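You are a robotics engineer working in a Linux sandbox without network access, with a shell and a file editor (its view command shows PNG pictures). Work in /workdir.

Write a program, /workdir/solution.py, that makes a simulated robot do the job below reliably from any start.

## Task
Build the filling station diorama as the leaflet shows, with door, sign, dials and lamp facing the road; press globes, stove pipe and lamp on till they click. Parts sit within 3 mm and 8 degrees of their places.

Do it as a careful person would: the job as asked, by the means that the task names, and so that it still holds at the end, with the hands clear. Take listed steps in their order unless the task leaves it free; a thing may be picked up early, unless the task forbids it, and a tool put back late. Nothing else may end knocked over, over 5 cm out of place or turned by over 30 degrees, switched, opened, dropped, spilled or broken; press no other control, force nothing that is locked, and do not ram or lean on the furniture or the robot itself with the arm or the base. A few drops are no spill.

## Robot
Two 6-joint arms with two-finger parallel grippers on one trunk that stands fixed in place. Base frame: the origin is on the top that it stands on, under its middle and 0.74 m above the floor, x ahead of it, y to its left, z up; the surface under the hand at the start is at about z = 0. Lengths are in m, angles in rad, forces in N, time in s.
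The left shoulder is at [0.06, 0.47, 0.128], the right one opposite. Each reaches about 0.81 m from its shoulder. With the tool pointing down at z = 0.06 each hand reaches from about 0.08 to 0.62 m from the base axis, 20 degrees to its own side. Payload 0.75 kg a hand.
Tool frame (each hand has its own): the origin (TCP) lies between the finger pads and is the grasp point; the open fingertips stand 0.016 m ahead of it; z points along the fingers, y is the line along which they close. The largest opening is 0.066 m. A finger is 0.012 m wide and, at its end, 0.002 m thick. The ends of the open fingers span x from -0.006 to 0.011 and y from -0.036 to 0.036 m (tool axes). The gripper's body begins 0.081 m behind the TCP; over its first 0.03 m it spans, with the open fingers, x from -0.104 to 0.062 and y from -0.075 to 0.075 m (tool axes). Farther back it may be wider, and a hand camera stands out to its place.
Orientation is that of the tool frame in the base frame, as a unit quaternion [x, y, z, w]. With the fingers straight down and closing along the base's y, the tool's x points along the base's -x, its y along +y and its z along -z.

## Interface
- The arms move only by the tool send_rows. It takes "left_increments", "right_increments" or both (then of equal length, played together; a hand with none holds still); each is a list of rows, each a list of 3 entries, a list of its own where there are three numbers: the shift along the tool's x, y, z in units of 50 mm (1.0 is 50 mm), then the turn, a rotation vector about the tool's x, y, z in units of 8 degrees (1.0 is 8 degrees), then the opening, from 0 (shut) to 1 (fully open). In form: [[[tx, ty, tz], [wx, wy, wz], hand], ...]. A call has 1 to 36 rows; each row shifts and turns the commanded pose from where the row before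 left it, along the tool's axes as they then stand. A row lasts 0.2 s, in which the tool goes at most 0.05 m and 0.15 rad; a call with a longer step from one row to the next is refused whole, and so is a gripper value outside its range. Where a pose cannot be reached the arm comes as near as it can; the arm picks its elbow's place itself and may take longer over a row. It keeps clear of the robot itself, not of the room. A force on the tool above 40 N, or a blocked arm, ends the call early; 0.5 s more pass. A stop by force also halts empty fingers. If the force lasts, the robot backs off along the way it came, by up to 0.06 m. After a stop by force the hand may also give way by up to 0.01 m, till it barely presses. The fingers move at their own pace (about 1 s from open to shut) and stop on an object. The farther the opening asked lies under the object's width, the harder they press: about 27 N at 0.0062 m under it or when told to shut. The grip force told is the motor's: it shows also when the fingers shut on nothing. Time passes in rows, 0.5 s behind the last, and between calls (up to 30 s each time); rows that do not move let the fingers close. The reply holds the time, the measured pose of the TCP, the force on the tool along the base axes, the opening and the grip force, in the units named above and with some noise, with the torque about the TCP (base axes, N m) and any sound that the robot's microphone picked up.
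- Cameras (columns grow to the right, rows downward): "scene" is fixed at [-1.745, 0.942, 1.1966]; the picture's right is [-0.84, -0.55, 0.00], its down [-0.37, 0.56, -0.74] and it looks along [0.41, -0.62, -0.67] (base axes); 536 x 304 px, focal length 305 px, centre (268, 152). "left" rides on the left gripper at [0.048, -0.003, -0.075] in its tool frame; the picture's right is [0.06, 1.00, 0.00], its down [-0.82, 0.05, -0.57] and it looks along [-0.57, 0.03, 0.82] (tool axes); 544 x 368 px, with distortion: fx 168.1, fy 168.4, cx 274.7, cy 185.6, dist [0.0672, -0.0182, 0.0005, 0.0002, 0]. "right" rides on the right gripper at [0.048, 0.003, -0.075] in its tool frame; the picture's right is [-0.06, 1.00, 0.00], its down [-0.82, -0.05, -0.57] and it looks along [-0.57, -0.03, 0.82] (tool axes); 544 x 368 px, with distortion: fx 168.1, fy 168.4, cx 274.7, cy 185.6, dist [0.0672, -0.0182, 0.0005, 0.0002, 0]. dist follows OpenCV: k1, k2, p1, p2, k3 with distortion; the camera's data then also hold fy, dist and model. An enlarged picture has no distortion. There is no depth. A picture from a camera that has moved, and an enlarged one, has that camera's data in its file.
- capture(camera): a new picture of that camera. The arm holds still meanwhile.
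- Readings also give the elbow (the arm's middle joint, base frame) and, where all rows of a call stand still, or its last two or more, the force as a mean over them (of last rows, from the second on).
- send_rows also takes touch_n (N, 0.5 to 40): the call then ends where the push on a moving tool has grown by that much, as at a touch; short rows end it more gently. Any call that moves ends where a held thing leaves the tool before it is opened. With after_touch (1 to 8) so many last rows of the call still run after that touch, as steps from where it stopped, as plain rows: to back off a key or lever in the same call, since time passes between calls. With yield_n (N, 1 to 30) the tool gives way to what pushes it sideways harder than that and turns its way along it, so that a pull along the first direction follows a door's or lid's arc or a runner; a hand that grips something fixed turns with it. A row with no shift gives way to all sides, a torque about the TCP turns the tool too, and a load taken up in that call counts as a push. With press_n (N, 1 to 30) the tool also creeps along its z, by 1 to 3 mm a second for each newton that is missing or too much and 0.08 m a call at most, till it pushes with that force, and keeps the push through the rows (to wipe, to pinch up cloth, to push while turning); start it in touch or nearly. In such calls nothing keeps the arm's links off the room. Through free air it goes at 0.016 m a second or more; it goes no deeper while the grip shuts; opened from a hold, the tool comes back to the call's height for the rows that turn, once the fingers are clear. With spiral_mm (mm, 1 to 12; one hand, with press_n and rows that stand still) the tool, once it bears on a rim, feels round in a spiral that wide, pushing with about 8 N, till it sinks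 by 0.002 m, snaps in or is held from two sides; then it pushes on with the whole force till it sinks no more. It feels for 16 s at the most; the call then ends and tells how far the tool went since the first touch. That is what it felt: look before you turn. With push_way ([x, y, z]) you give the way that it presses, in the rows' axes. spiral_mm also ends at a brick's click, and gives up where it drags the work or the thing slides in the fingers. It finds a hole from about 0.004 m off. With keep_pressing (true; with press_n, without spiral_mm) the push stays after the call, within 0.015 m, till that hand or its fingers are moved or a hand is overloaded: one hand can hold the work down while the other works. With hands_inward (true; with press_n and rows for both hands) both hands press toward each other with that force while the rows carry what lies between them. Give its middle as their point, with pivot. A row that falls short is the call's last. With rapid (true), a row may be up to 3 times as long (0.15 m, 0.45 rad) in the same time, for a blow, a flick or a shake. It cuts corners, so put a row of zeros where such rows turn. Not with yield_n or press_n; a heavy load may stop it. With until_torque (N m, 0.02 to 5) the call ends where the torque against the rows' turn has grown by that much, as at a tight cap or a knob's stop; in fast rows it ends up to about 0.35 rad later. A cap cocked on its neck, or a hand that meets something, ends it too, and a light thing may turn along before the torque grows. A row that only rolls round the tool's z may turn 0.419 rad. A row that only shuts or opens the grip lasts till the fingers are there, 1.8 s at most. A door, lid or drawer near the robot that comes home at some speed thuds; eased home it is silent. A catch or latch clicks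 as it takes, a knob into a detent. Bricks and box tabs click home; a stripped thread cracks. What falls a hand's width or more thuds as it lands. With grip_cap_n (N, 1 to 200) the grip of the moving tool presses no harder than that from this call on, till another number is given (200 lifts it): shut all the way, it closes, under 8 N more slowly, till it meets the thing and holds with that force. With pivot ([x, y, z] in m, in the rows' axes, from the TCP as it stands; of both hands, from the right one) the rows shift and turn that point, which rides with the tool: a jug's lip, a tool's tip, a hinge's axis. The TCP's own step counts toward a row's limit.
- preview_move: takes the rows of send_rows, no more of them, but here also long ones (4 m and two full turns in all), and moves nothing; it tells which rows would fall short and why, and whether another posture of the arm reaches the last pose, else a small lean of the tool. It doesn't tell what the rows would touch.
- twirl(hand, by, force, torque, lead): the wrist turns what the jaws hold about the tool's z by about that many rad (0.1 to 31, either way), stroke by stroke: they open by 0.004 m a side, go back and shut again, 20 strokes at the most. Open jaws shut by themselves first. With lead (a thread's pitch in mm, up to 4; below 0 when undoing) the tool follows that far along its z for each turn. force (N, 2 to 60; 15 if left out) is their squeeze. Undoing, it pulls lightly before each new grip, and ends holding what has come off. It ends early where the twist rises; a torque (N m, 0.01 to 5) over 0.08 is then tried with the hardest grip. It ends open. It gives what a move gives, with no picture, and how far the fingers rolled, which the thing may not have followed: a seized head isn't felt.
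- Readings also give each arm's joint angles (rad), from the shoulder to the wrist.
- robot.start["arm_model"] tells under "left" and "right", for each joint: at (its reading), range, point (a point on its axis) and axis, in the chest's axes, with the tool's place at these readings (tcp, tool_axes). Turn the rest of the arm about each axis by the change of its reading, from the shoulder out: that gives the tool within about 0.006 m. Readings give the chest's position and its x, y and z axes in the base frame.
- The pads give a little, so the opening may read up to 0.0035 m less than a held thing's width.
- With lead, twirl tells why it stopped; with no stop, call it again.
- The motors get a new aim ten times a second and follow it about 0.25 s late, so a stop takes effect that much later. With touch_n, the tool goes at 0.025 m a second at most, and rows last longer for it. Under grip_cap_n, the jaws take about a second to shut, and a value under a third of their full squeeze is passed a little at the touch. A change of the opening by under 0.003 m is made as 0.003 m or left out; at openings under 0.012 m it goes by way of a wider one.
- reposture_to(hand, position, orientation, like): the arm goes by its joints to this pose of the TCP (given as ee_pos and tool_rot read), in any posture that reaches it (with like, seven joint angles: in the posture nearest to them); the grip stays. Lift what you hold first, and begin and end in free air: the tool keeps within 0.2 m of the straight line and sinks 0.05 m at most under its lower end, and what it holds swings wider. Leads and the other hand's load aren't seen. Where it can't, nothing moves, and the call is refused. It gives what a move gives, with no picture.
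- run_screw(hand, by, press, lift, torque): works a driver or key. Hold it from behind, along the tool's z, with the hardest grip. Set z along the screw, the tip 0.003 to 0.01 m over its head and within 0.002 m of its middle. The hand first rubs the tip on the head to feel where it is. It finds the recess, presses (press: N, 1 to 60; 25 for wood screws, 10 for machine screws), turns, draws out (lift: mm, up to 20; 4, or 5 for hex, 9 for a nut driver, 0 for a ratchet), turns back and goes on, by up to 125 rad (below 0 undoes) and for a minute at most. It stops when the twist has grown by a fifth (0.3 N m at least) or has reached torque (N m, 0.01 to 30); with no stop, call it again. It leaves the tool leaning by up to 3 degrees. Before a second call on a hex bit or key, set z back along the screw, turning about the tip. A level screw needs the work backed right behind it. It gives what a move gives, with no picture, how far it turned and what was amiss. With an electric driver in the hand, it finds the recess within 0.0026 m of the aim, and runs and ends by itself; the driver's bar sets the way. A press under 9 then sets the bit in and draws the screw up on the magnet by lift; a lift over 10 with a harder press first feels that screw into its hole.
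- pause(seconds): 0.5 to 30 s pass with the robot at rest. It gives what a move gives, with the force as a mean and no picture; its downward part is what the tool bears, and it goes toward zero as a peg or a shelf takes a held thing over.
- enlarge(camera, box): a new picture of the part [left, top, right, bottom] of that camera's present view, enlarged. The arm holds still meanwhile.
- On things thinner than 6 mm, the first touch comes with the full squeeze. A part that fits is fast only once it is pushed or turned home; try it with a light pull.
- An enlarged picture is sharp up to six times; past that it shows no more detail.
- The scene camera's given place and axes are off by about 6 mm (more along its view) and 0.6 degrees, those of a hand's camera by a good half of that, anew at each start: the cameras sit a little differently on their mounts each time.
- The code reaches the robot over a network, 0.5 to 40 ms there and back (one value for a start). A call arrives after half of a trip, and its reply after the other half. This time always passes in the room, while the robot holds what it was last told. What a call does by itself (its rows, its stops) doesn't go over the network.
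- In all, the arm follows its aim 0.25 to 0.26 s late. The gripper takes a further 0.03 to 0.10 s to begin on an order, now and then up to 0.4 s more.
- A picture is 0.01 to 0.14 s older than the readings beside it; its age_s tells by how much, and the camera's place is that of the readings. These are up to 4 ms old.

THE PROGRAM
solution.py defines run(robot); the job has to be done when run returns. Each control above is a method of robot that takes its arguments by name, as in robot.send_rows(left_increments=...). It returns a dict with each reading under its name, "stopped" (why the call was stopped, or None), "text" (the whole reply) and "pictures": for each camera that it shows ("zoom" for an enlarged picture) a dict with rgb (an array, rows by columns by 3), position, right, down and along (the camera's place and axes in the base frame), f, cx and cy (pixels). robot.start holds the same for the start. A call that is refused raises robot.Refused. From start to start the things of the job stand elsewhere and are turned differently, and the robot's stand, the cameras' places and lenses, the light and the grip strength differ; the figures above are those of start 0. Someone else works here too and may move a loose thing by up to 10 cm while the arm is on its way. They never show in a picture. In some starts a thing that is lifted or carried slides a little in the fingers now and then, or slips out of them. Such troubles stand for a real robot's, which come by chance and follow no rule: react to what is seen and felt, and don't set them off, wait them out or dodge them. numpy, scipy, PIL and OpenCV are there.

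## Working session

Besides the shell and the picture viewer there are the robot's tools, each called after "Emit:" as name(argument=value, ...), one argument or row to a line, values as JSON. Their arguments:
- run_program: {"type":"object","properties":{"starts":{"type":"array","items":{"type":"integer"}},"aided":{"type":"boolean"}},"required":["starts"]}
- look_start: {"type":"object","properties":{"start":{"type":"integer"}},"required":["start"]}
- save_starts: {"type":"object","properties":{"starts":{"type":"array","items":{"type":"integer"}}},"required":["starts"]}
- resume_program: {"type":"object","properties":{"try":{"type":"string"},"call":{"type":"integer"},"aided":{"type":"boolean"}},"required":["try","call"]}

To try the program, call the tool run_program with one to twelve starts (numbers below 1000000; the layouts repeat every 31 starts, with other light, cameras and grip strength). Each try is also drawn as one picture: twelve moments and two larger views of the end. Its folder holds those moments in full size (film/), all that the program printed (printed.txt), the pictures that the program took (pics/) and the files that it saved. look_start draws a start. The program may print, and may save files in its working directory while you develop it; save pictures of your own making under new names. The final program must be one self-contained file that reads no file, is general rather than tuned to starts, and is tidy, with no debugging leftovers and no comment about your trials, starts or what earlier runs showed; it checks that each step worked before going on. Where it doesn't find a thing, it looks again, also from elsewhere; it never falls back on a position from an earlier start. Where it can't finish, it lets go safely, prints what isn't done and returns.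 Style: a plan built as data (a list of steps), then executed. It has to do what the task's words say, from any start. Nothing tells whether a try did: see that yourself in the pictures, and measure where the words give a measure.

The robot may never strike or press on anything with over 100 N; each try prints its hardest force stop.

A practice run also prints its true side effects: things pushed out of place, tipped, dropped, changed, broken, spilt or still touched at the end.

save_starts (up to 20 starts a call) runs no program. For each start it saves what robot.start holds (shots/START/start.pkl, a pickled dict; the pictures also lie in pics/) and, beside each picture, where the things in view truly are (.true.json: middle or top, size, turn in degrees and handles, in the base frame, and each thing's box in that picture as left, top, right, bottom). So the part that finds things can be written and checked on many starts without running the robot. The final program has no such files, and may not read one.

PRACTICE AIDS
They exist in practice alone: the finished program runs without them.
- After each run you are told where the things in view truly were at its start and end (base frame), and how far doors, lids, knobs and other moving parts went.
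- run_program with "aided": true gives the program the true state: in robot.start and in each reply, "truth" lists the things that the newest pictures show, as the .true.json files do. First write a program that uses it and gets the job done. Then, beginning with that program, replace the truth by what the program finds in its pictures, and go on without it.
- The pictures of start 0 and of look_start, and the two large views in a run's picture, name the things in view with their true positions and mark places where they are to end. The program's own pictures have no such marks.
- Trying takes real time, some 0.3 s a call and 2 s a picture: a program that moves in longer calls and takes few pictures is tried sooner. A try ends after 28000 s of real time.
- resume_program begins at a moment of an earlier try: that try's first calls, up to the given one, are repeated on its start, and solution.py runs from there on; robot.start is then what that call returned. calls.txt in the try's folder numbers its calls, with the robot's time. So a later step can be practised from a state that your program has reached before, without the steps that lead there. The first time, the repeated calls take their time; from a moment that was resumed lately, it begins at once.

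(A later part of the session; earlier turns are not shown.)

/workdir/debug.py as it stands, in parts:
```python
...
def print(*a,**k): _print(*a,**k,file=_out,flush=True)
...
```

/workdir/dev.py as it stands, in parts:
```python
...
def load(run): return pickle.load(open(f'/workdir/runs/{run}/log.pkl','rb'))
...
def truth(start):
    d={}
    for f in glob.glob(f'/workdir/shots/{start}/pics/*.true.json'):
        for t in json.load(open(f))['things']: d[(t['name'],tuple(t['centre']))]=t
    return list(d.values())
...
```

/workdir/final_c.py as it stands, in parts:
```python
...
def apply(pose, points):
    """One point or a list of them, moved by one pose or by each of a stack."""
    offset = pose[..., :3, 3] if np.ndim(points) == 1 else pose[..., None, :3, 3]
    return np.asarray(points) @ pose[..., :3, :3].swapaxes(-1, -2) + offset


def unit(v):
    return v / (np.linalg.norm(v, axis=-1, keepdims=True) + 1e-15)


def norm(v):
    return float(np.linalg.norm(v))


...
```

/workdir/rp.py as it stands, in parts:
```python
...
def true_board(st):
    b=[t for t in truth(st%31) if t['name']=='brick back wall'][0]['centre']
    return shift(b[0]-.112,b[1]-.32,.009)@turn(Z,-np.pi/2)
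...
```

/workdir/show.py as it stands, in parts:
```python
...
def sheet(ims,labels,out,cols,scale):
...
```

Emit:
run_program(
  starts=[164,165,166,167,168,169,170,171,172,173],
)

```text
start 164: the program ran to its end; ended at 1026 s after 672 calls; force stops 0; side effects: none; picture: runs/042_start164/film.png
truly, at the start (base frame, m): shop counter middle [0.177, 0.346, 0.024], turned -4.0 degrees; brick back wall middle [0.427, 0.311, 0.047], turned -90.0 degrees; brick side wall middle [0.355, 0.336, 0.047], turned -90.0 degrees; brick side wall middle [0.283, 0.336, 0.047], turned -90.0 degrees; shop front middle [0.295, 0.216, 0.047], turned 0.0 degrees; flat roof middle [0.407, -0.259, 0.02], turned -88.0 degrees; garage sign middle [0.427, 0.201, 0.024], turned -90.0 degrees; pump island middle [0.31, -0.254, 0.019], turned 86.0 degrees; yellow petrol pump middle [0.201, -0.163, 0.04], turned 74.0 degrees; oil drum middle [0.256, -0.389, 0.025], turned 89.0 degrees; picket fence middle [0.197, 0.196, 0.029], turned -90.0 degrees; stove pipe middle [0.44, -0.386, 0.017], turned -134.0 degrees; pump globe middle [0.231, 0.187, 0.018], turned -29.0 degrees; street lamp middle [0.37, -0.402, 0.013], turned -31.0 degrees; diorama base middle [0.325, -0.009, 0.059], turned -90.0 degrees; blue project board middle [0.315, -0.009, 0.01], turned -90.0 degrees
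truly, at the end (base frame, m): brick side wall middle [0.366, 0.006, 0.063], turned 179.0 degrees; brick side wall middle [0.366, 0.106, 0.063], turned 0.0 degrees; shop front middle [0.335, 0.056, 0.063], turned -90.0 degrees; flat roof middle [0.366, 0.056, 0.112], turned -90.0 degrees; garage sign middle [0.335, 0.055, 0.125], turned -90.0 degrees; pump island middle [0.279, -0.064, 0.035], turned -90.0 degrees; red petrol pump middle [0.279, -0.041, 0.067], turned -90.0 degrees; yellow petrol pump middle [0.279, -0.087, 0.067], turned -90.0 degrees; oil drum middle [0.371, -0.041, 0.041], turned 12.0 degrees; picket fence middle [0.401, -0.089, 0.045], turned -90.0 degrees; stove pipe middle [0.386, 0.016, 0.129], turned 109.0 degrees; pump globe middle [0.279, -0.041, 0.104], turned 45.0 degrees; pump globe middle [0.279, -0.087, 0.104], turned 104.0 degrees; street lamp middle [0.336, -0.127, 0.078], turned -91.0 degrees
The filling station is built.

start 165: the program ran to its end; ended at 1173 s after 727 calls; force stops 0; side effects: none; picture: runs/042_start165/film.png
truly, at the start (base frame, m): shop counter middle [0.201, 0.233, 0.021], turned -43.0 degrees; brick back wall middle [0.477, 0.261, 0.047], turned -90.0 degrees; brick side wall middle [0.405, 0.286, 0.047], turned -90.0 degrees; brick side wall middle [0.333, 0.286, 0.047], turned -90.0 degrees; shop front middle [0.345, 0.166, 0.047], turned 0.0 degrees; flat roof middle [0.457, -0.309, 0.02], turned -88.0 degrees; garage sign middle [0.477, 0.151, 0.024], turned -90.0 degrees; pump island middle [0.247, -0.272, 0.019], turned -91.0 degrees; red petrol pump middle [0.231, -0.19, 0.04], turned -36.0 degrees; yellow petrol pump middle [0.296, -0.262, 0.04], turned 154.0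 degrees; oil drum middle [0.282, -0.475, 0.011], turned 0.0 degrees; picket fence middle [0.247, 0.146, 0.029], turned -90.0 degrees; stove pipe middle [0.25, -0.399, 0.017], turned -88.0 degrees; pump globe middle [0.28, 0.21, 0.018], turned 95.0 degrees; pump globe middle [0.38, -0.306, 0.018], turned 1.0 degrees; street lamp middle [0.327, -0.403, 0.017], turned -99.0 degrees
truly, at the end (base frame, m): shop counter middle [0.419, 0.007, 0.04], turned 90.0 degrees; brick back wall middle [0.447, 0.007, 0.063], turned 90.0 degrees; brick side wall middle [0.416, 0.056, 0.063], turned -180.0 degrees; brick side wall middle [0.417, -0.043, 0.063], turned 0.0 degrees; shop front middle [0.385, 0.006, 0.063], turned -90.0 degrees; flat roof middle [0.416, 0.007, 0.112], turned -90.0 degrees; garage sign middle [0.386, 0.006, 0.125], turned -90.0 degrees; pump island middle [0.329, -0.113, 0.035], turned -90.0 degrees; red petrol pump middle [0.33, -0.091, 0.067], turned -91.0 degrees; yellow petrol pump middle [0.33, -0.136, 0.067], turned -90.0 degrees; oil drum middle [0.421, -0.09, 0.041], turned -11.0 degrees; picket fence middle [0.451, -0.138, 0.045], turned -90.0 degrees; stove pipe middle [0.437, -0.033, 0.129], turned -154.0 degrees; pump globe middle [0.33, -0.091, 0.104], turned 59.0 degrees; pump globe middle [0.33, -0.136, 0.104], turned -150.0 degrees; street lamp middle [0.387, -0.176, 0.078], turned -91.0 degrees
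Setback: the oil drum is not where it was thought to be.
The filling station is built.

start 166: the program ran to its end; ended at 1126 s after 728 calls; force stops 0; side effects: none; picture: runs/042_start166/film.png
truly, at the start (base frame, m): shop counter middle [0.298, 0.358, 0.01], turned -43.0 degrees; brick back wall middle [0.477, 0.261, 0.047], turned -90.0 degrees; brick side wall middle [0.405, 0.286, 0.047], turned -90.0 degrees; brick side wall middle [0.333, 0.286, 0.047], turned -90.0 degrees; shop front middle [0.345, 0.166, 0.047], turned 0.0 degrees; flat roof middle [0.457, -0.309, 0.02], turned -88.0 degrees; garage sign middle [0.477, 0.151, 0.024], turned -90.0 degrees; pump island middle [0.338, -0.274, 0.019], turned -15.0 degrees; red petrol pump middle [0.232, -0.287, 0.04], turned -124.0 degrees; yellow petrol pump middle [0.234, -0.18, 0.04], turned 2.0 degrees; oil drum middle [0.236, -0.426, 0.025], turned 17.0 degrees; picket fence middle [0.247, 0.146, 0.029], turned -90.0 degrees; stove pipe middle [0.375, -0.458, 0.013], turned -9.0 degrees; pump globe middle [0.191, 0.22, 0.009], turned 132.0 degrees; pump globe middle [0.225, -0.082, 0.018], turned -180.0 degrees; street lamp middle [0.38, -0.364, 0.017], turned 172.0 degrees
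truly, at the end (base frame, m): brick side wall middle [0.416, -0.043, 0.063], turned 0.0 degrees; shop front middle [0.385, 0.006, 0.063], turned -90.0 degrees; flat roof middle [0.415, 0.006, 0.112], turned -90.0 degrees; garage sign middle [0.384, 0.005, 0.125], turned -90.0 degrees; pump island middle [0.329, -0.114, 0.035], turned -90.0 degrees; red petrol pump middle [0.329, -0.091, 0.067], turned -90.0 degrees; yellow petrol pump middle [0.329, -0.137, 0.067], turned -90.0 degrees; oil drum middle [0.421, -0.091, 0.041], turned -116.0 degrees; picket fence middle [0.451, -0.139, 0.045], turned -90.0 degrees; stove pipe middle [0.435, -0.034, 0.129], turned -171.0 degrees; pump globe middle [0.329, -0.137, 0.104], turned 95.0 degrees; pump globe middle [0.329, -0.091, 0.104], turned 45.0 degrees; street lamp middle [0.387, -0.177, 0.078], turned -90.0 degrees; diorama base middle [0.375, -0.059, 0.059], turned -90.0 degrees; blue project board middle [0.365, -0.059, 0.01], turned -90.0 degrees
Setback: the left arm cannot reach there.
Setback: the left arm has no room where it is to go.
The filling station is built.

start 167: the program ran to its end; ended at 1122 s after 741 calls; force stops 0; side effects: none; picture: runs/042_start167/film.png
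truly, at the start (base frame, m): shop counter middle [0.19, 0.335, 0.01], turned 123.0 degrees; brick back wall middle [0.477, 0.311, 0.047], turned -90.0 degrees; brick side wall middle [0.405, 0.336, 0.047], turned -90.0 degrees; brick side wall middle [0.333, 0.336, 0.047], turned -90.0 degrees; shop front middle [0.345, 0.216, 0.047], turned 0.0 degrees; flat roof middle [0.457, -0.259, 0.02], turned -88.0 degrees; garage sign middle [0.477, 0.201, 0.024], turned -90.0 degrees; pump island middle [0.36, -0.254, 0.019], turned 86.0 degrees; red petrol pump middle [0.246, -0.126, 0.04], turned 33.0 degrees; yellow petrol pump middle [0.179, -0.087, 0.009], turned 99.0 degrees; oil drum middle [0.335, -0.369, 0.025], turned 12.0 degrees; picket fence middle [0.247, 0.196, 0.029], turned -90.0 degrees; stove pipe middle [0.467, -0.351, 0.017], turned 84.0 degrees; pump globe middle [0.193, 0.105, 0.009], turned 77.0 degrees; pump globe middle [0.278, -0.241, 0.018], turned 36.0 degrees; street lamp middle [0.234, -0.363, 0.017], turned -81.0 degrees
truly, at the end (base frame, m): brick side wall middle [0.416, 0.106, 0.063], turned -180.0 degrees; brick side wall middle [0.416, 0.006, 0.063], turned 180.0 degrees; shop front middle [0.385, 0.057, 0.063], turned -90.0 degrees; flat roof middle [0.415, 0.056, 0.112], turned -90.0 degrees; garage sign middle [0.384, 0.056, 0.125], turned -90.0 degrees; pump island middle [0.329, -0.064, 0.035], turned -90.0 degrees; red petrol pump middle [0.329, -0.041, 0.067], turned -90.0 degrees; yellow petrol pump middle [0.329, -0.087, 0.067], turned -90.0 degrees; oil drum middle [0.421, -0.041, 0.041], turned -145.0 degrees; picket fence middle [0.451, -0.089, 0.045], turned -90.0 degrees; stove pipe middle [0.436, 0.016, 0.129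], turned -175.0 degrees; pump globe middle [0.329, -0.087, 0.104], turned 122.0 degrees; pump globe middle [0.329, -0.041, 0.104], turned 60.0 degrees; street lamp middle [0.387, -0.127, 0.078], turned -90.0 degrees
Setback: the pump island is not where it was thought to be.
The filling station is built.

start 168: the program ran to its end; ended at 1167 s after 730 calls; force stops 0; side effects: none; picture: runs/042_start168/film.png
truly, at the start (base frame, m): shop counter middle [0.209, 0.413, 0.01], turned 2.0 degrees; brick back wall middle [0.427, 0.311, 0.047], turned -90.0 degrees; brick side wall middle [0.355, 0.336, 0.047], turned -90.0 degrees; brick side wall middle [0.283, 0.336, 0.047], turned -90.0 degrees; shop front middle [0.295, 0.216, 0.047], turned 0.0 degrees; flat roof middle [0.407, -0.259, 0.02], turned -88.0 degrees; garage sign middle [0.427, 0.201, 0.024], turned -90.0 degrees; pump island middle [0.287, -0.217, 0.019], turned -26.0 degrees; red petrol pump middle [0.191, -0.092, 0.04], turned -123.0 degrees; yellow petrol pump middle [0.18, -0.142, 0.04], turned -24.0 degrees; oil drum middle [0.183, -0.326, 0.025], turned 104.0 degrees; picket fence middle [0.197, 0.196, 0.029], turned -90.0 degrees; stove pipe middle [0.265, -0.346, 0.017], turned 175.0 degrees; pump globe middle [0.282, 0.178, 0.018], turned 31.0 degrees; pump globe middle [0.168, -0.27, 0.018], turned 136.0 degrees; street lamp middle [0.322, -0.341, 0.017], turned 137.0 degrees
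truly, at the end (base frame, m): brick side wall middle [0.367, 0.006, 0.063], turned 180.0 degrees; shop front middle [0.335, 0.056, 0.063], turned -90.0 degrees; flat roof middle [0.366, 0.056, 0.112], turned -90.0 degrees; garage sign middle [0.335, 0.055, 0.125], turned -91.0 degrees; pump island middle [0.279, -0.063, 0.035], turned -90.0 degrees; red petrol pump middle [0.279, -0.04, 0.067], turned -91.0 degrees; yellow petrol pump middle [0.279, -0.086, 0.067], turned -90.0 degrees; oil drum middle [0.371, -0.041, 0.041], turned -69.0 degrees; picket fence middle [0.402, -0.088, 0.045], turned -90.0 degrees; stove pipe middle [0.386, 0.016, 0.129], turned 106.0 degrees; pump globe middle [0.279, -0.086, 0.104], turned -2.0 degrees; pump globe middle [0.279, -0.04, 0.104], turned 119.0 degrees; street lamp middle [0.337, -0.127, 0.078], turned -90.0 degrees
The filling station is built.

start 169: the program ran to its end; ended at 1136 s after 661 calls; force stops 0; side effects: none; picture: runs/042_start169/film.png
truly, at the start (base frame, m): shop counter middle [0.241, 0.265, 0.024], turned -14.0 degrees; brick back wall middle [0.427, 0.261, 0.047], turned -90.0 degrees; brick side wall middle [0.355, 0.286, 0.047], turned -90.0 degrees; brick side wall middle [0.283, 0.286, 0.047], turned -90.0 degrees; shop front middle [0.295, 0.166, 0.047], turned 0.0 degrees; flat roof middle [0.407, -0.309, 0.02], turned -88.0 degrees; garage sign middle [0.427, 0.151, 0.024], turned -90.0 degrees; pump island middle [0.31, -0.304, 0.019], turned 86.0 degrees; red petrol pump middle [0.206, 0.043, 0.04], turned 43.0 degrees; yellow petrol pump middle [0.256, -0.33, 0.04], turned 122.0 degrees; oil drum middle [0.216, -0.381, 0.025], turned 12.0 degrees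; picket fence middle [0.197, 0.146, 0.029], turned -90.0 degrees; stove pipe middle [0.209, -0.456, 0.013], turned -92.0 degrees; pump globe middle [0.173, -0.24, 0.018], turned -166.0 degrees; pump globe middle [0.197, -0.15, 0.018], turned 155.0 degrees; street lamp middle [0.479, -0.383, 0.013], turned 57.0 degrees
truly, at the end (base frame, m): brick side wall middle [0.366, 0.057, 0.063], turned -180.0 degrees; brick side wall middle [0.366, -0.044, 0.063], turned 180.0 degrees; shop front middle [0.335, 0.006, 0.063], turned -90.0 degrees; flat roof middle [0.366, 0.006, 0.112], turned -90.0 degrees; garage sign middle [0.336, 0.005, 0.125], turned -90.0 degrees; pump island middle [0.279, -0.113, 0.035], turned 90.0 degrees; red petrol pump middle [0.279, -0.09, 0.067], turned -89.0 degrees; yellow petrol pump middle [0.279, -0.136, 0.067], turned -90.0 degrees; oil drum middle [0.371, -0.091, 0.041], turned -141.0 degrees; picket fence middle [0.401, -0.138, 0.045], turned -91.0 degrees; stove pipe middle [0.387, -0.034, 0.129], turned 169.0 degrees; pump globe middle [0.279, -0.136, 0.104], turned -111.0 degrees; pump globe middle [0.279, -0.09, 0.104], turned 107.0 degrees; street lamp middle [0.337, -0.177, 0.078], turned -91.0 degrees; diorama base middle [0.325, -0.059, 0.059], turned -90.0 degrees; blue project board middle [0.315, -0.059, 0.01], turned -90.0 degrees
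Setback: the stove pipe does not show before the fingers.
Setback: the stove pipe is not where it was thought to be.
Setback: the right arm has no room where it is to go.
The filling station is built.

start 170: the program ran to its end; ended at 1139 s after 728 calls; force stops 0; side effects: none; picture: runs/042_start170/film.png
truly, at the start (base frame, m): shop counter middle [0.238, 0.406, 0.01], turned 6.0 degrees; brick back wall middle [0.477, 0.311, 0.047], turned -90.0 degrees; brick side wall middle [0.405, 0.336, 0.047], turned -90.0 degrees; brick side wall middle [0.333, 0.336, 0.047], turned -90.0 degrees; shop front middle [0.345, 0.216, 0.047], turned 0.0 degrees; flat roof middle [0.464, -0.249, 0.02], turned 94.0 degrees; garage sign middle [0.477, 0.201, 0.024], turned -90.0 degrees; pump island middle [0.342, -0.23, 0.019], turned 49.0 degrees; red petrol pump middle [0.234, -0.176, 0.04], turned 76.0 degrees; yellow petrol pump middle [0.231, -0.124, 0.04], turned -48.0 degrees; oil drum middle [0.258, -0.33, 0.025], turned -58.0 degrees; picket fence middle [0.247, 0.196, 0.029], turned -90.0 degrees; stove pipe middle [0.404, -0.45, 0.008], turned 67.0 degrees; pump globe middle [0.224, 0.261, 0.018], turned 85.0 degrees; pump globe middle [0.249, -0.243, 0.018], turned -67.0 degrees; street lamp middle [0.222, -0.378, 0.013], turned -141.0 degrees
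truly, at the end (base frame, m): shop counter middle [0.419, 0.056, 0.04], turned -90.0 degrees; brick side wall middle [0.416, 0.106, 0.063], turned -180.0 degrees; brick side wall middle [0.416, 0.006, 0.063], turned -180.0 degrees; shop front middle [0.385, 0.056, 0.063], turned -90.0 degrees; flat roof middle [0.416, 0.056, 0.112], turned -90.0 degrees; garage sign middle [0.385, 0.056, 0.125], turned -90.0 degrees; pump island middle [0.329, -0.064, 0.035], turned 90.0 degrees; red petrol pump middle [0.329, -0.04, 0.067], turned -90.0 degrees; yellow petrol pump middle [0.329, -0.087, 0.067], turned -89.0 degrees; oil drum middle [0.421, -0.041, 0.041], turned -146.0 degrees; picket fence middle [0.451, -0.088, 0.045], turned -90.0 degrees; stove pipe middle [0.436, 0.016, 0.129], turned -116.0 degrees; pump globe middle [0.329, -0.087, 0.104], turned 3.0 degrees; pump globe middle [0.329, -0.04, 0.104], turned 109.0 degrees; street lamp middle [0.387, -0.127, 0.078], turned -91.0 degrees
The filling station is built.

start 171: the program ran to its end; ended at 1193 s after 747 calls; force stops 0; side effects: none; picture: runs/042_start171/film.png
truly, at the start (base frame, m): shop counter middle [0.226, 0.394, 0.021], turned 100.0 degrees; brick back wall middle [0.477, 0.311, 0.047], turned -90.0 degrees; brick side wall middle [0.405, 0.336, 0.047], turned -90.0 degrees; brick side wall middle [0.333, 0.336, 0.047], turned -90.0 degrees; shop front middle [0.345, 0.216, 0.047], turned 0.0 degrees; flat roof middle [0.457, -0.259, 0.02], turned -88.0 degrees; garage sign middle [0.477, 0.201, 0.024], turned -90.0 degrees; pump island middle [0.36, -0.254, 0.019], turned 86.0 degrees; red petrol pump middle [0.244, -0.099, 0.04], turned -116.0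 degrees; yellow petrol pump middle [0.168, -0.3, 0.011], turned 10.0 degrees; oil drum middle [0.236, -0.377, 0.025], turned -25.0 degrees; picket fence middle [0.247, 0.196, 0.029], turned -90.0 degrees; stove pipe middle [0.295, -0.409, 0.013], turned 151.0 degrees; pump globe middle [0.243, 0.014, 0.018], turned -143.0 degrees; pump globe middle [0.355, 0.261, 0.018], turned 69.0 degrees; street lamp middle [0.386, -0.388, 0.014], turned -94.0 degrees
truly, at the end (base frame, m): shop counter middle [0.419, 0.056, 0.04], turned -90.0 degrees; brick back wall middle [0.447, 0.056, 0.063], turned 90.0 degrees; brick side wall middle [0.416, 0.106, 0.063], turned 180.0 degrees; brick side wall middle [0.416, 0.006, 0.063], turned 180.0 degrees; shop front middle [0.385, 0.056, 0.063], turned -90.0 degrees; flat roof middle [0.416, 0.056, 0.112], turned -90.0 degrees; garage sign middle [0.386, 0.057, 0.125], turned -89.0 degrees; pump island middle [0.329, -0.064, 0.035], turned -90.0 degrees; red petrol pump middle [0.329, -0.041, 0.067], turned -90.0 degrees; yellow petrol pump middle [0.33, -0.086, 0.067], turned -91.0 degrees; oil drum middle [0.421, -0.041, 0.041], turned -171.0 degrees; picket fence middle [0.451, -0.089, 0.045], turned -90.0 degrees; stove pipe middle [0.437, 0.017, 0.129], turned 91.0 degrees; pump globe middle [0.33, -0.086, 0.104], turned 104.0 degrees; pump globe middle [0.329, -0.041, 0.104], turned 71.0 degrees; street lamp middle [0.387, -0.127, 0.078], turned -90.0 degrees
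The filling station is built.

start 172: the program ran to its end; ended at 1080 s after 687 calls; force stops 0; side effects: none; picture: runs/042_start172/film.png
truly, at the start (base frame, m): shop counter middle [0.248, 0.279, 0.024], turned -107.0 degrees; brick back wall middle [0.477, 0.311, 0.047], turned -90.0 degrees; brick side wall middle [0.405, 0.336, 0.047], turned -90.0 degrees; brick side wall middle [0.333, 0.336, 0.047], turned -90.0 degrees; shop front middle [0.345, 0.216, 0.047], turned 0.0 degrees; flat roof middle [0.473, -0.238, 0.02], turned -87.0 degrees; garage sign middle [0.477, 0.201, 0.024], turned -90.0 degrees; pump island middle [0.36, -0.254, 0.019], turned 86.0 degrees; red petrol pump middle [0.222, -0.204, 0.04], turned 117.0 degrees; yellow petrol pump middle [0.307, -0.242, 0.04], turned -128.0 degrees; oil drum middle [0.344, -0.354, 0.025], turned 161.0 degrees; picket fence middle [0.247, 0.196, 0.029], turned -90.0 degrees; stove pipe middle [0.218, -0.409, 0.008], turned -96.0 degrees; pump globe middle [0.433, 0.212, 0.018], turned -105.0 degrees; pump globe middle [0.343, 0.161, 0.018], turned 121.0 degrees; diorama base middle [0.375, -0.009, 0.059], turned -90.0 degrees
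truly, at the end (base frame, m): brick side wall middle [0.416, 0.106, 0.063], turned 180.0 degrees; brick side wall middle [0.416, 0.007, 0.063], turned -180.0 degrees; shop front middle [0.385, 0.056, 0.063], turned -90.0 degrees; flat roof middle [0.416, 0.056, 0.112], turned -90.0 degrees; garage sign middle [0.385, 0.055, 0.125], turned -90.0 degrees; pump island middle [0.329, -0.064, 0.035], turned 90.0 degrees; red petrol pump middle [0.33, -0.041, 0.067], turned -90.0 degrees; yellow petrol pump middle [0.33, -0.087, 0.067], turned -90.0 degrees; oil drum middle [0.421, -0.04, 0.041], turned -4.0 degrees; picket fence middle [0.451, -0.089, 0.045], turned -90.0 degrees; stove pipe middle [0.436, 0.016, 0.129], turned 84.0 degrees; pump globe middle [0.33, -0.041, 0.104], turned 96.0 degrees; pump globe middle [0.33, -0.087, 0.104], turned 0.0 degrees; street lamp middle [0.387, -0.127, 0.078], turned -90.0 degrees
The filling station is built.

start 173: the program ran to its end; ended at 941 s after 615 calls; force stops 0; side effects: none; picture: runs/042_start173/film.png
truly, at the start (base frame, m): shop counter middle [0.205, 0.194, 0.024], turned 88.0 degrees; brick back wall middle [0.427, 0.211, 0.047], turned -90.0 degrees; brick side wall middle [0.355, 0.236, 0.047], turned -90.0 degrees; brick side wall middle [0.283, 0.236, 0.047], turned -90.0 degrees; shop front middle [0.295, 0.116, 0.047], turned 0.0 degrees; flat roof middle [0.373, -0.393, 0.02], turned -95.0 degrees; garage sign middle [0.427, 0.101, 0.024], turned -90.0 degrees; pump island middle [0.197, -0.303, 0.019], turned 175.0 degrees; red petrol pump middle [0.184, -0.218, 0.04], turned -11.0 degrees; yellow petrol pump middle [0.179, -0.257, 0.04], turned -84.0 degrees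; oil drum middle [0.241, -0.463, 0.025], turned -74.0 degrees; picket fence middle [0.197, 0.096, 0.029], turned -90.0 degrees; stove pipe middle [0.294, -0.416, 0.017], turned 117.0 degrees; pump globe middle [0.176, -0.382, 0.018], turned 61.0 degrees; street lamp middle [0.288, -0.478, 0.018], turned -82.0 degrees; diorama base middle [0.325, -0.109, 0.059], turned -90.0 degrees
truly, at the end (base frame, m): brick side wall middle [0.366, 0.006, 0.063], turned -180.0 degrees; brick side wall middle [0.366, -0.094, 0.063], turned 0.0 degrees; shop front middle [0.335, -0.044, 0.063], turned -90.0 degrees; flat roof middle [0.366, -0.044, 0.112], turned -90.0 degrees; garage sign middle [0.336, -0.044, 0.125], turned -90.0 degrees; pump island middle [0.279, -0.164, 0.035], turned 90.0 degrees; red petrol pump middle [0.28, -0.141, 0.067], turned -90.0 degrees; yellow petrol pump middle [0.28, -0.186, 0.067], turned -90.0 degrees; oil drum middle [0.371, -0.141, 0.041], turned -133.0 degrees; picket fence middle [0.401, -0.189, 0.045], turned -90.0 degrees; stove pipe middle [0.386, -0.084, 0.129], turned 81.0 degrees; pump globe middle [0.28, -0.186, 0.104], turned -10.0 degrees; pump globe middle [0.28, -0.141, 0.104], turned -127.0 degrees; street lamp middle [0.337, -0.227, 0.078], turned -90.0 degrees; diorama base middle [0.325, -0.109, 0.059], turned -90.0 degrees; blue project board middle [0.315, -0.109, 0.01], turned -90.0 degrees
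The filling station is built.
```

```bash
cd /workdir && cmp solution.py final_c.py && ls runs/042_start168/film; python - <<'E'
import cv2
print(cv2.imread('/workdir/runs/042_start168/film.png').shape)
E
cat runs/042_start168/printed.txt; cat show.py
```

```text
00_0s.png
01_26s.png
02_96s.png
03_165s.png
04_213s.png
05_268s.png
06_380s.png
07_476s.png
08_588s.png
09_733s.png
10_1005s.png
11_1167s.png
(1000, 1280, 3)
The filling station is built.
import pickle,sys,cv2,numpy as np
def sheet(ims,labels,out,cols,scale):
    o=[]
    for im,l in zip(ims,labels):
        im=cv2.resize(im,None,fx=scale,fy=scale,interpolation=cv2.INTER_CUBIC if scale>1 else cv2.INTER_AREA)
        cv2.putText(im,str(l),(3,14),0,0.5,(0,255,255),1); o.append(im)
    h=max(i.shape[0] for i in o); w=max(i.shape[1] for i in o)
    M=np.zeros(((len(o)+cols-1)//cols*h,cols*w,3),np.uint8)
    for k,i in enumerate(o): M[k//cols*h:k//cols*h+i.shape[0],k%cols*w:k%cols*w+i.shape[1]]=i
    cv2.imwrite(out,M)
if __name__=='__main__':
    L=pickle.load(open(sys.argv[1],'rb')); idx=eval(sys.argv[2])
    sheet([np.ascontiguousarray(L[i]['pic']['rgb'][::-1,::-1,::-1]) for i in idx],[f"{i} {L[i]['tag']}" for i in idx],'v/a.png',int(sys.argv[3]),float(sys.argv[4]))
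```

View /workdir/runs/042_start168/film.png

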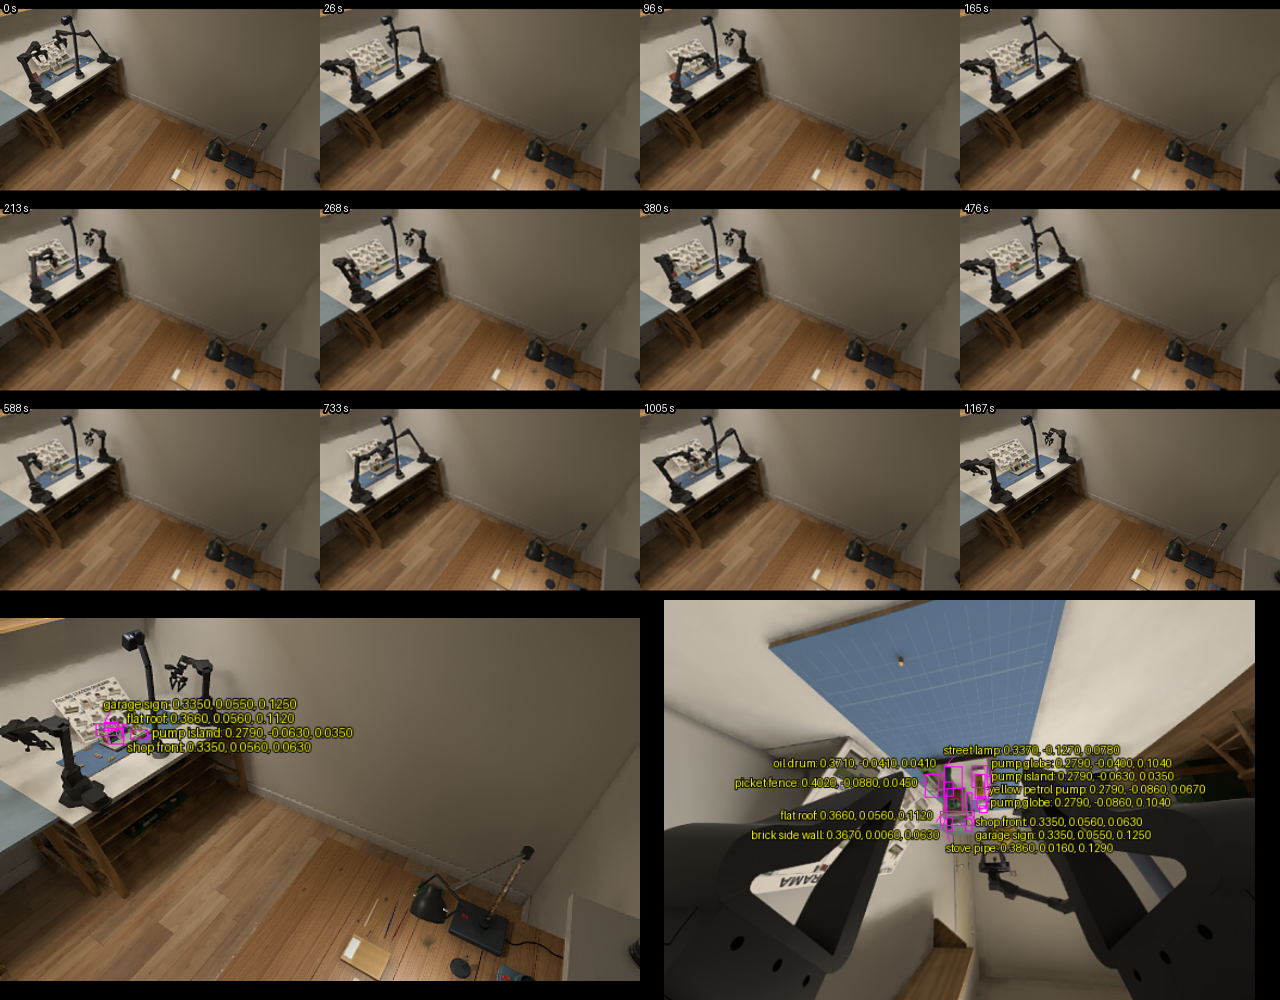

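```bash
cd /workdir && cat > t99.py <<'E'
from rp import *
ims=[];lab=[]
for st in range(164,174):
    T=true_board(st); shop=apply(T,np.array([-0.065,0.052,0.05])); roof=np.array([t for t in truth(st%31) if t['name']=='flat roof'][0]['centre'])
    P=[(int(os.path.basename(f).split('_')[0]),f,json.load(open(f))) for f in glob.glob(f'runs/042_start{st}/pics/*.json') if 'scene' not in f]; P.sort(key=lambda p:p[0])
    def px(d,p):
        l=np.array([d['right'],d['down'],d['along']])@(p-d['position']); return np.array([d['cx'],d['cy']])+d['f']*l[:2]/max(l[2],1e-3),l[2]
    n=next(k for k,f,d in P if k>150 and 'zoom' in f and norm(roof-d['position'])<0.22 and norm(px(d,roof)[0]-[272,184])<150)
    C=[(k,f,d) for k,f,d in P if k<n and norm(px(d,shop)[0]-[272,184])<220 and norm(shop-d['position'])<0.3][-4:]
    k,f,d=max(C,key=lambda c:unit(c[2]['position']-shop)[2]+0.002*c[0])
    ims.append(cv2.resize(cv2.imread(f[:-5]+'.png'),(408,276),interpolation=cv2.INTER_AREA)[::-1,::-1].copy()); lab.append(f'{st} #{k}')
sheet(ims,lab,'v/a.png',4,1)
E
python t99.py
```

```text
(no output)
```

View /workdir/v/a.png

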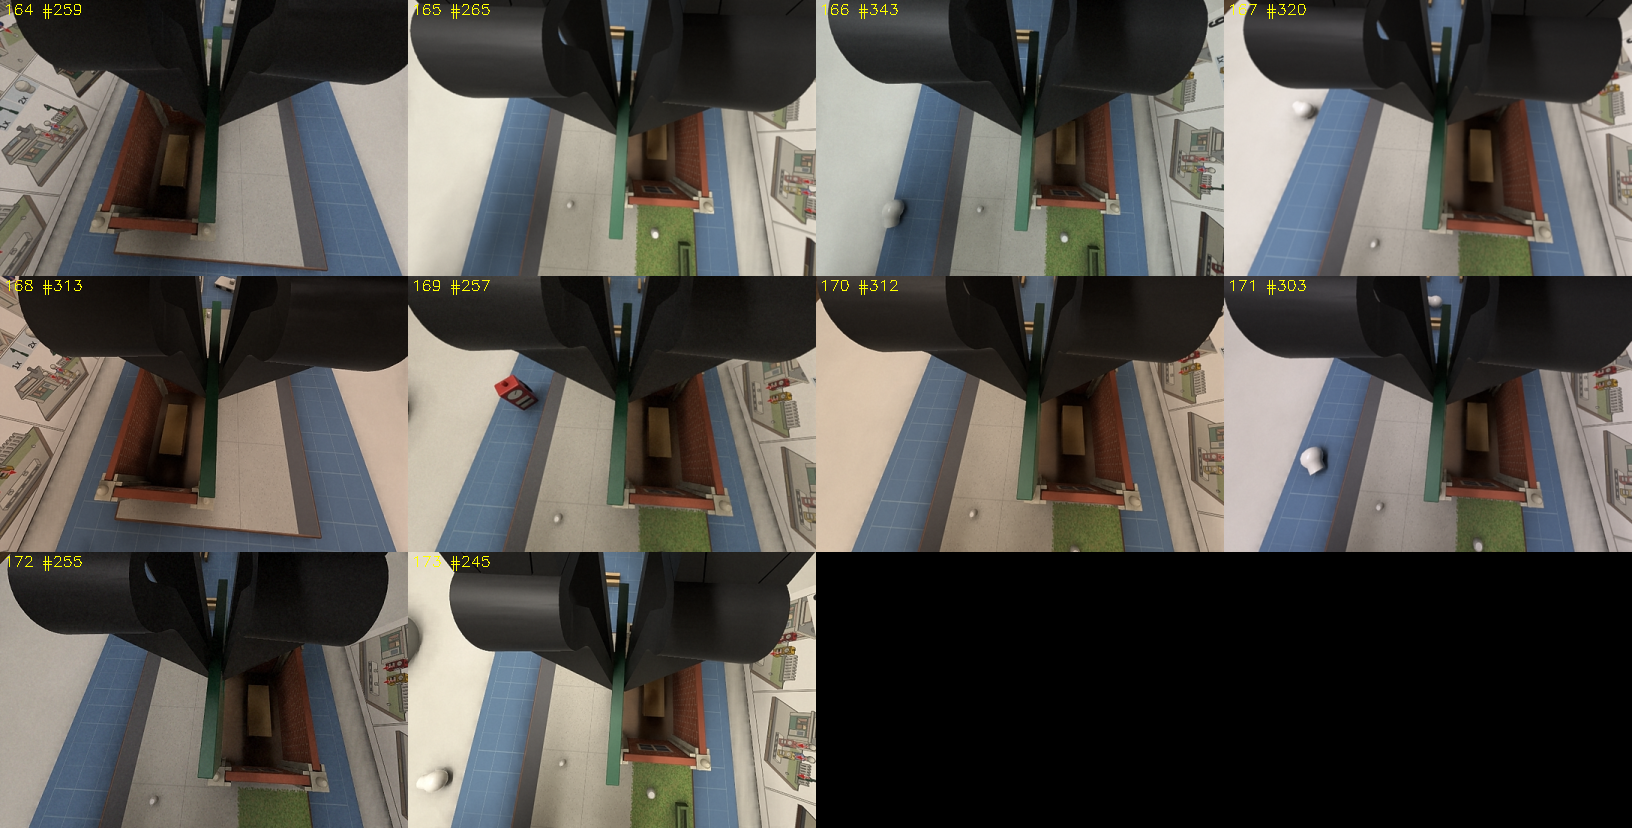

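```bash
cd /workdir && head -3 runs/042_start166/calls.txt | cut -c1-200; grep -ciE "thud|fell|drop|left the" runs/042_*/calls.txt runs/042_*/printed.txt | tr '\n' ' '; echo; cat runs/042_*/printed.txt | sort | uniq -c; cmp solution.py runs/042_start173/solution.py && echo same
```

```text
1 6.8 s send_rows
2 8.6 s send_rows
3 8.6 s capture
runs/042_start164/calls.txt:0 runs/042_start165/calls.txt:0 runs/042_start166/calls.txt:0 runs/042_start167/calls.txt:0 runs/042_start168/calls.txt:0 runs/042_start169/calls.txt:0 runs/042_start170/calls.txt:0 runs/042_start171/calls.txt:0 runs/042_start172/calls.txt:0 runs/042_start173/calls.txt:0 runs/042_start164/printed.txt:0 runs/042_start165/printed.txt:0 runs/042_start166/printed.txt:0 runs/042_start167/printed.txt:0 runs/042_start168/printed.txt:0 runs/042_start169/printed.txt:0 runs/042_start170/printed.txt:0 runs/042_start171/printed.txt:0 runs/042_start172/printed.txt:0 runs/042_start173/printed.txt:0 
      1 Setback: the left arm cannot reach there.
      1 Setback: the left arm has no room where it is to go.
      1 Setback: the oil drum is not where it was thought to be.
      1 Setback: the pump island is not where it was thought to be.
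      1 Setback: the right arm has no room where it is to go.
      1 Setback: the stove pipe does not show before the fingers.
      1 Setback: the stove pipe is not where it was thought to be.
     10 The filling station is built.
same
```

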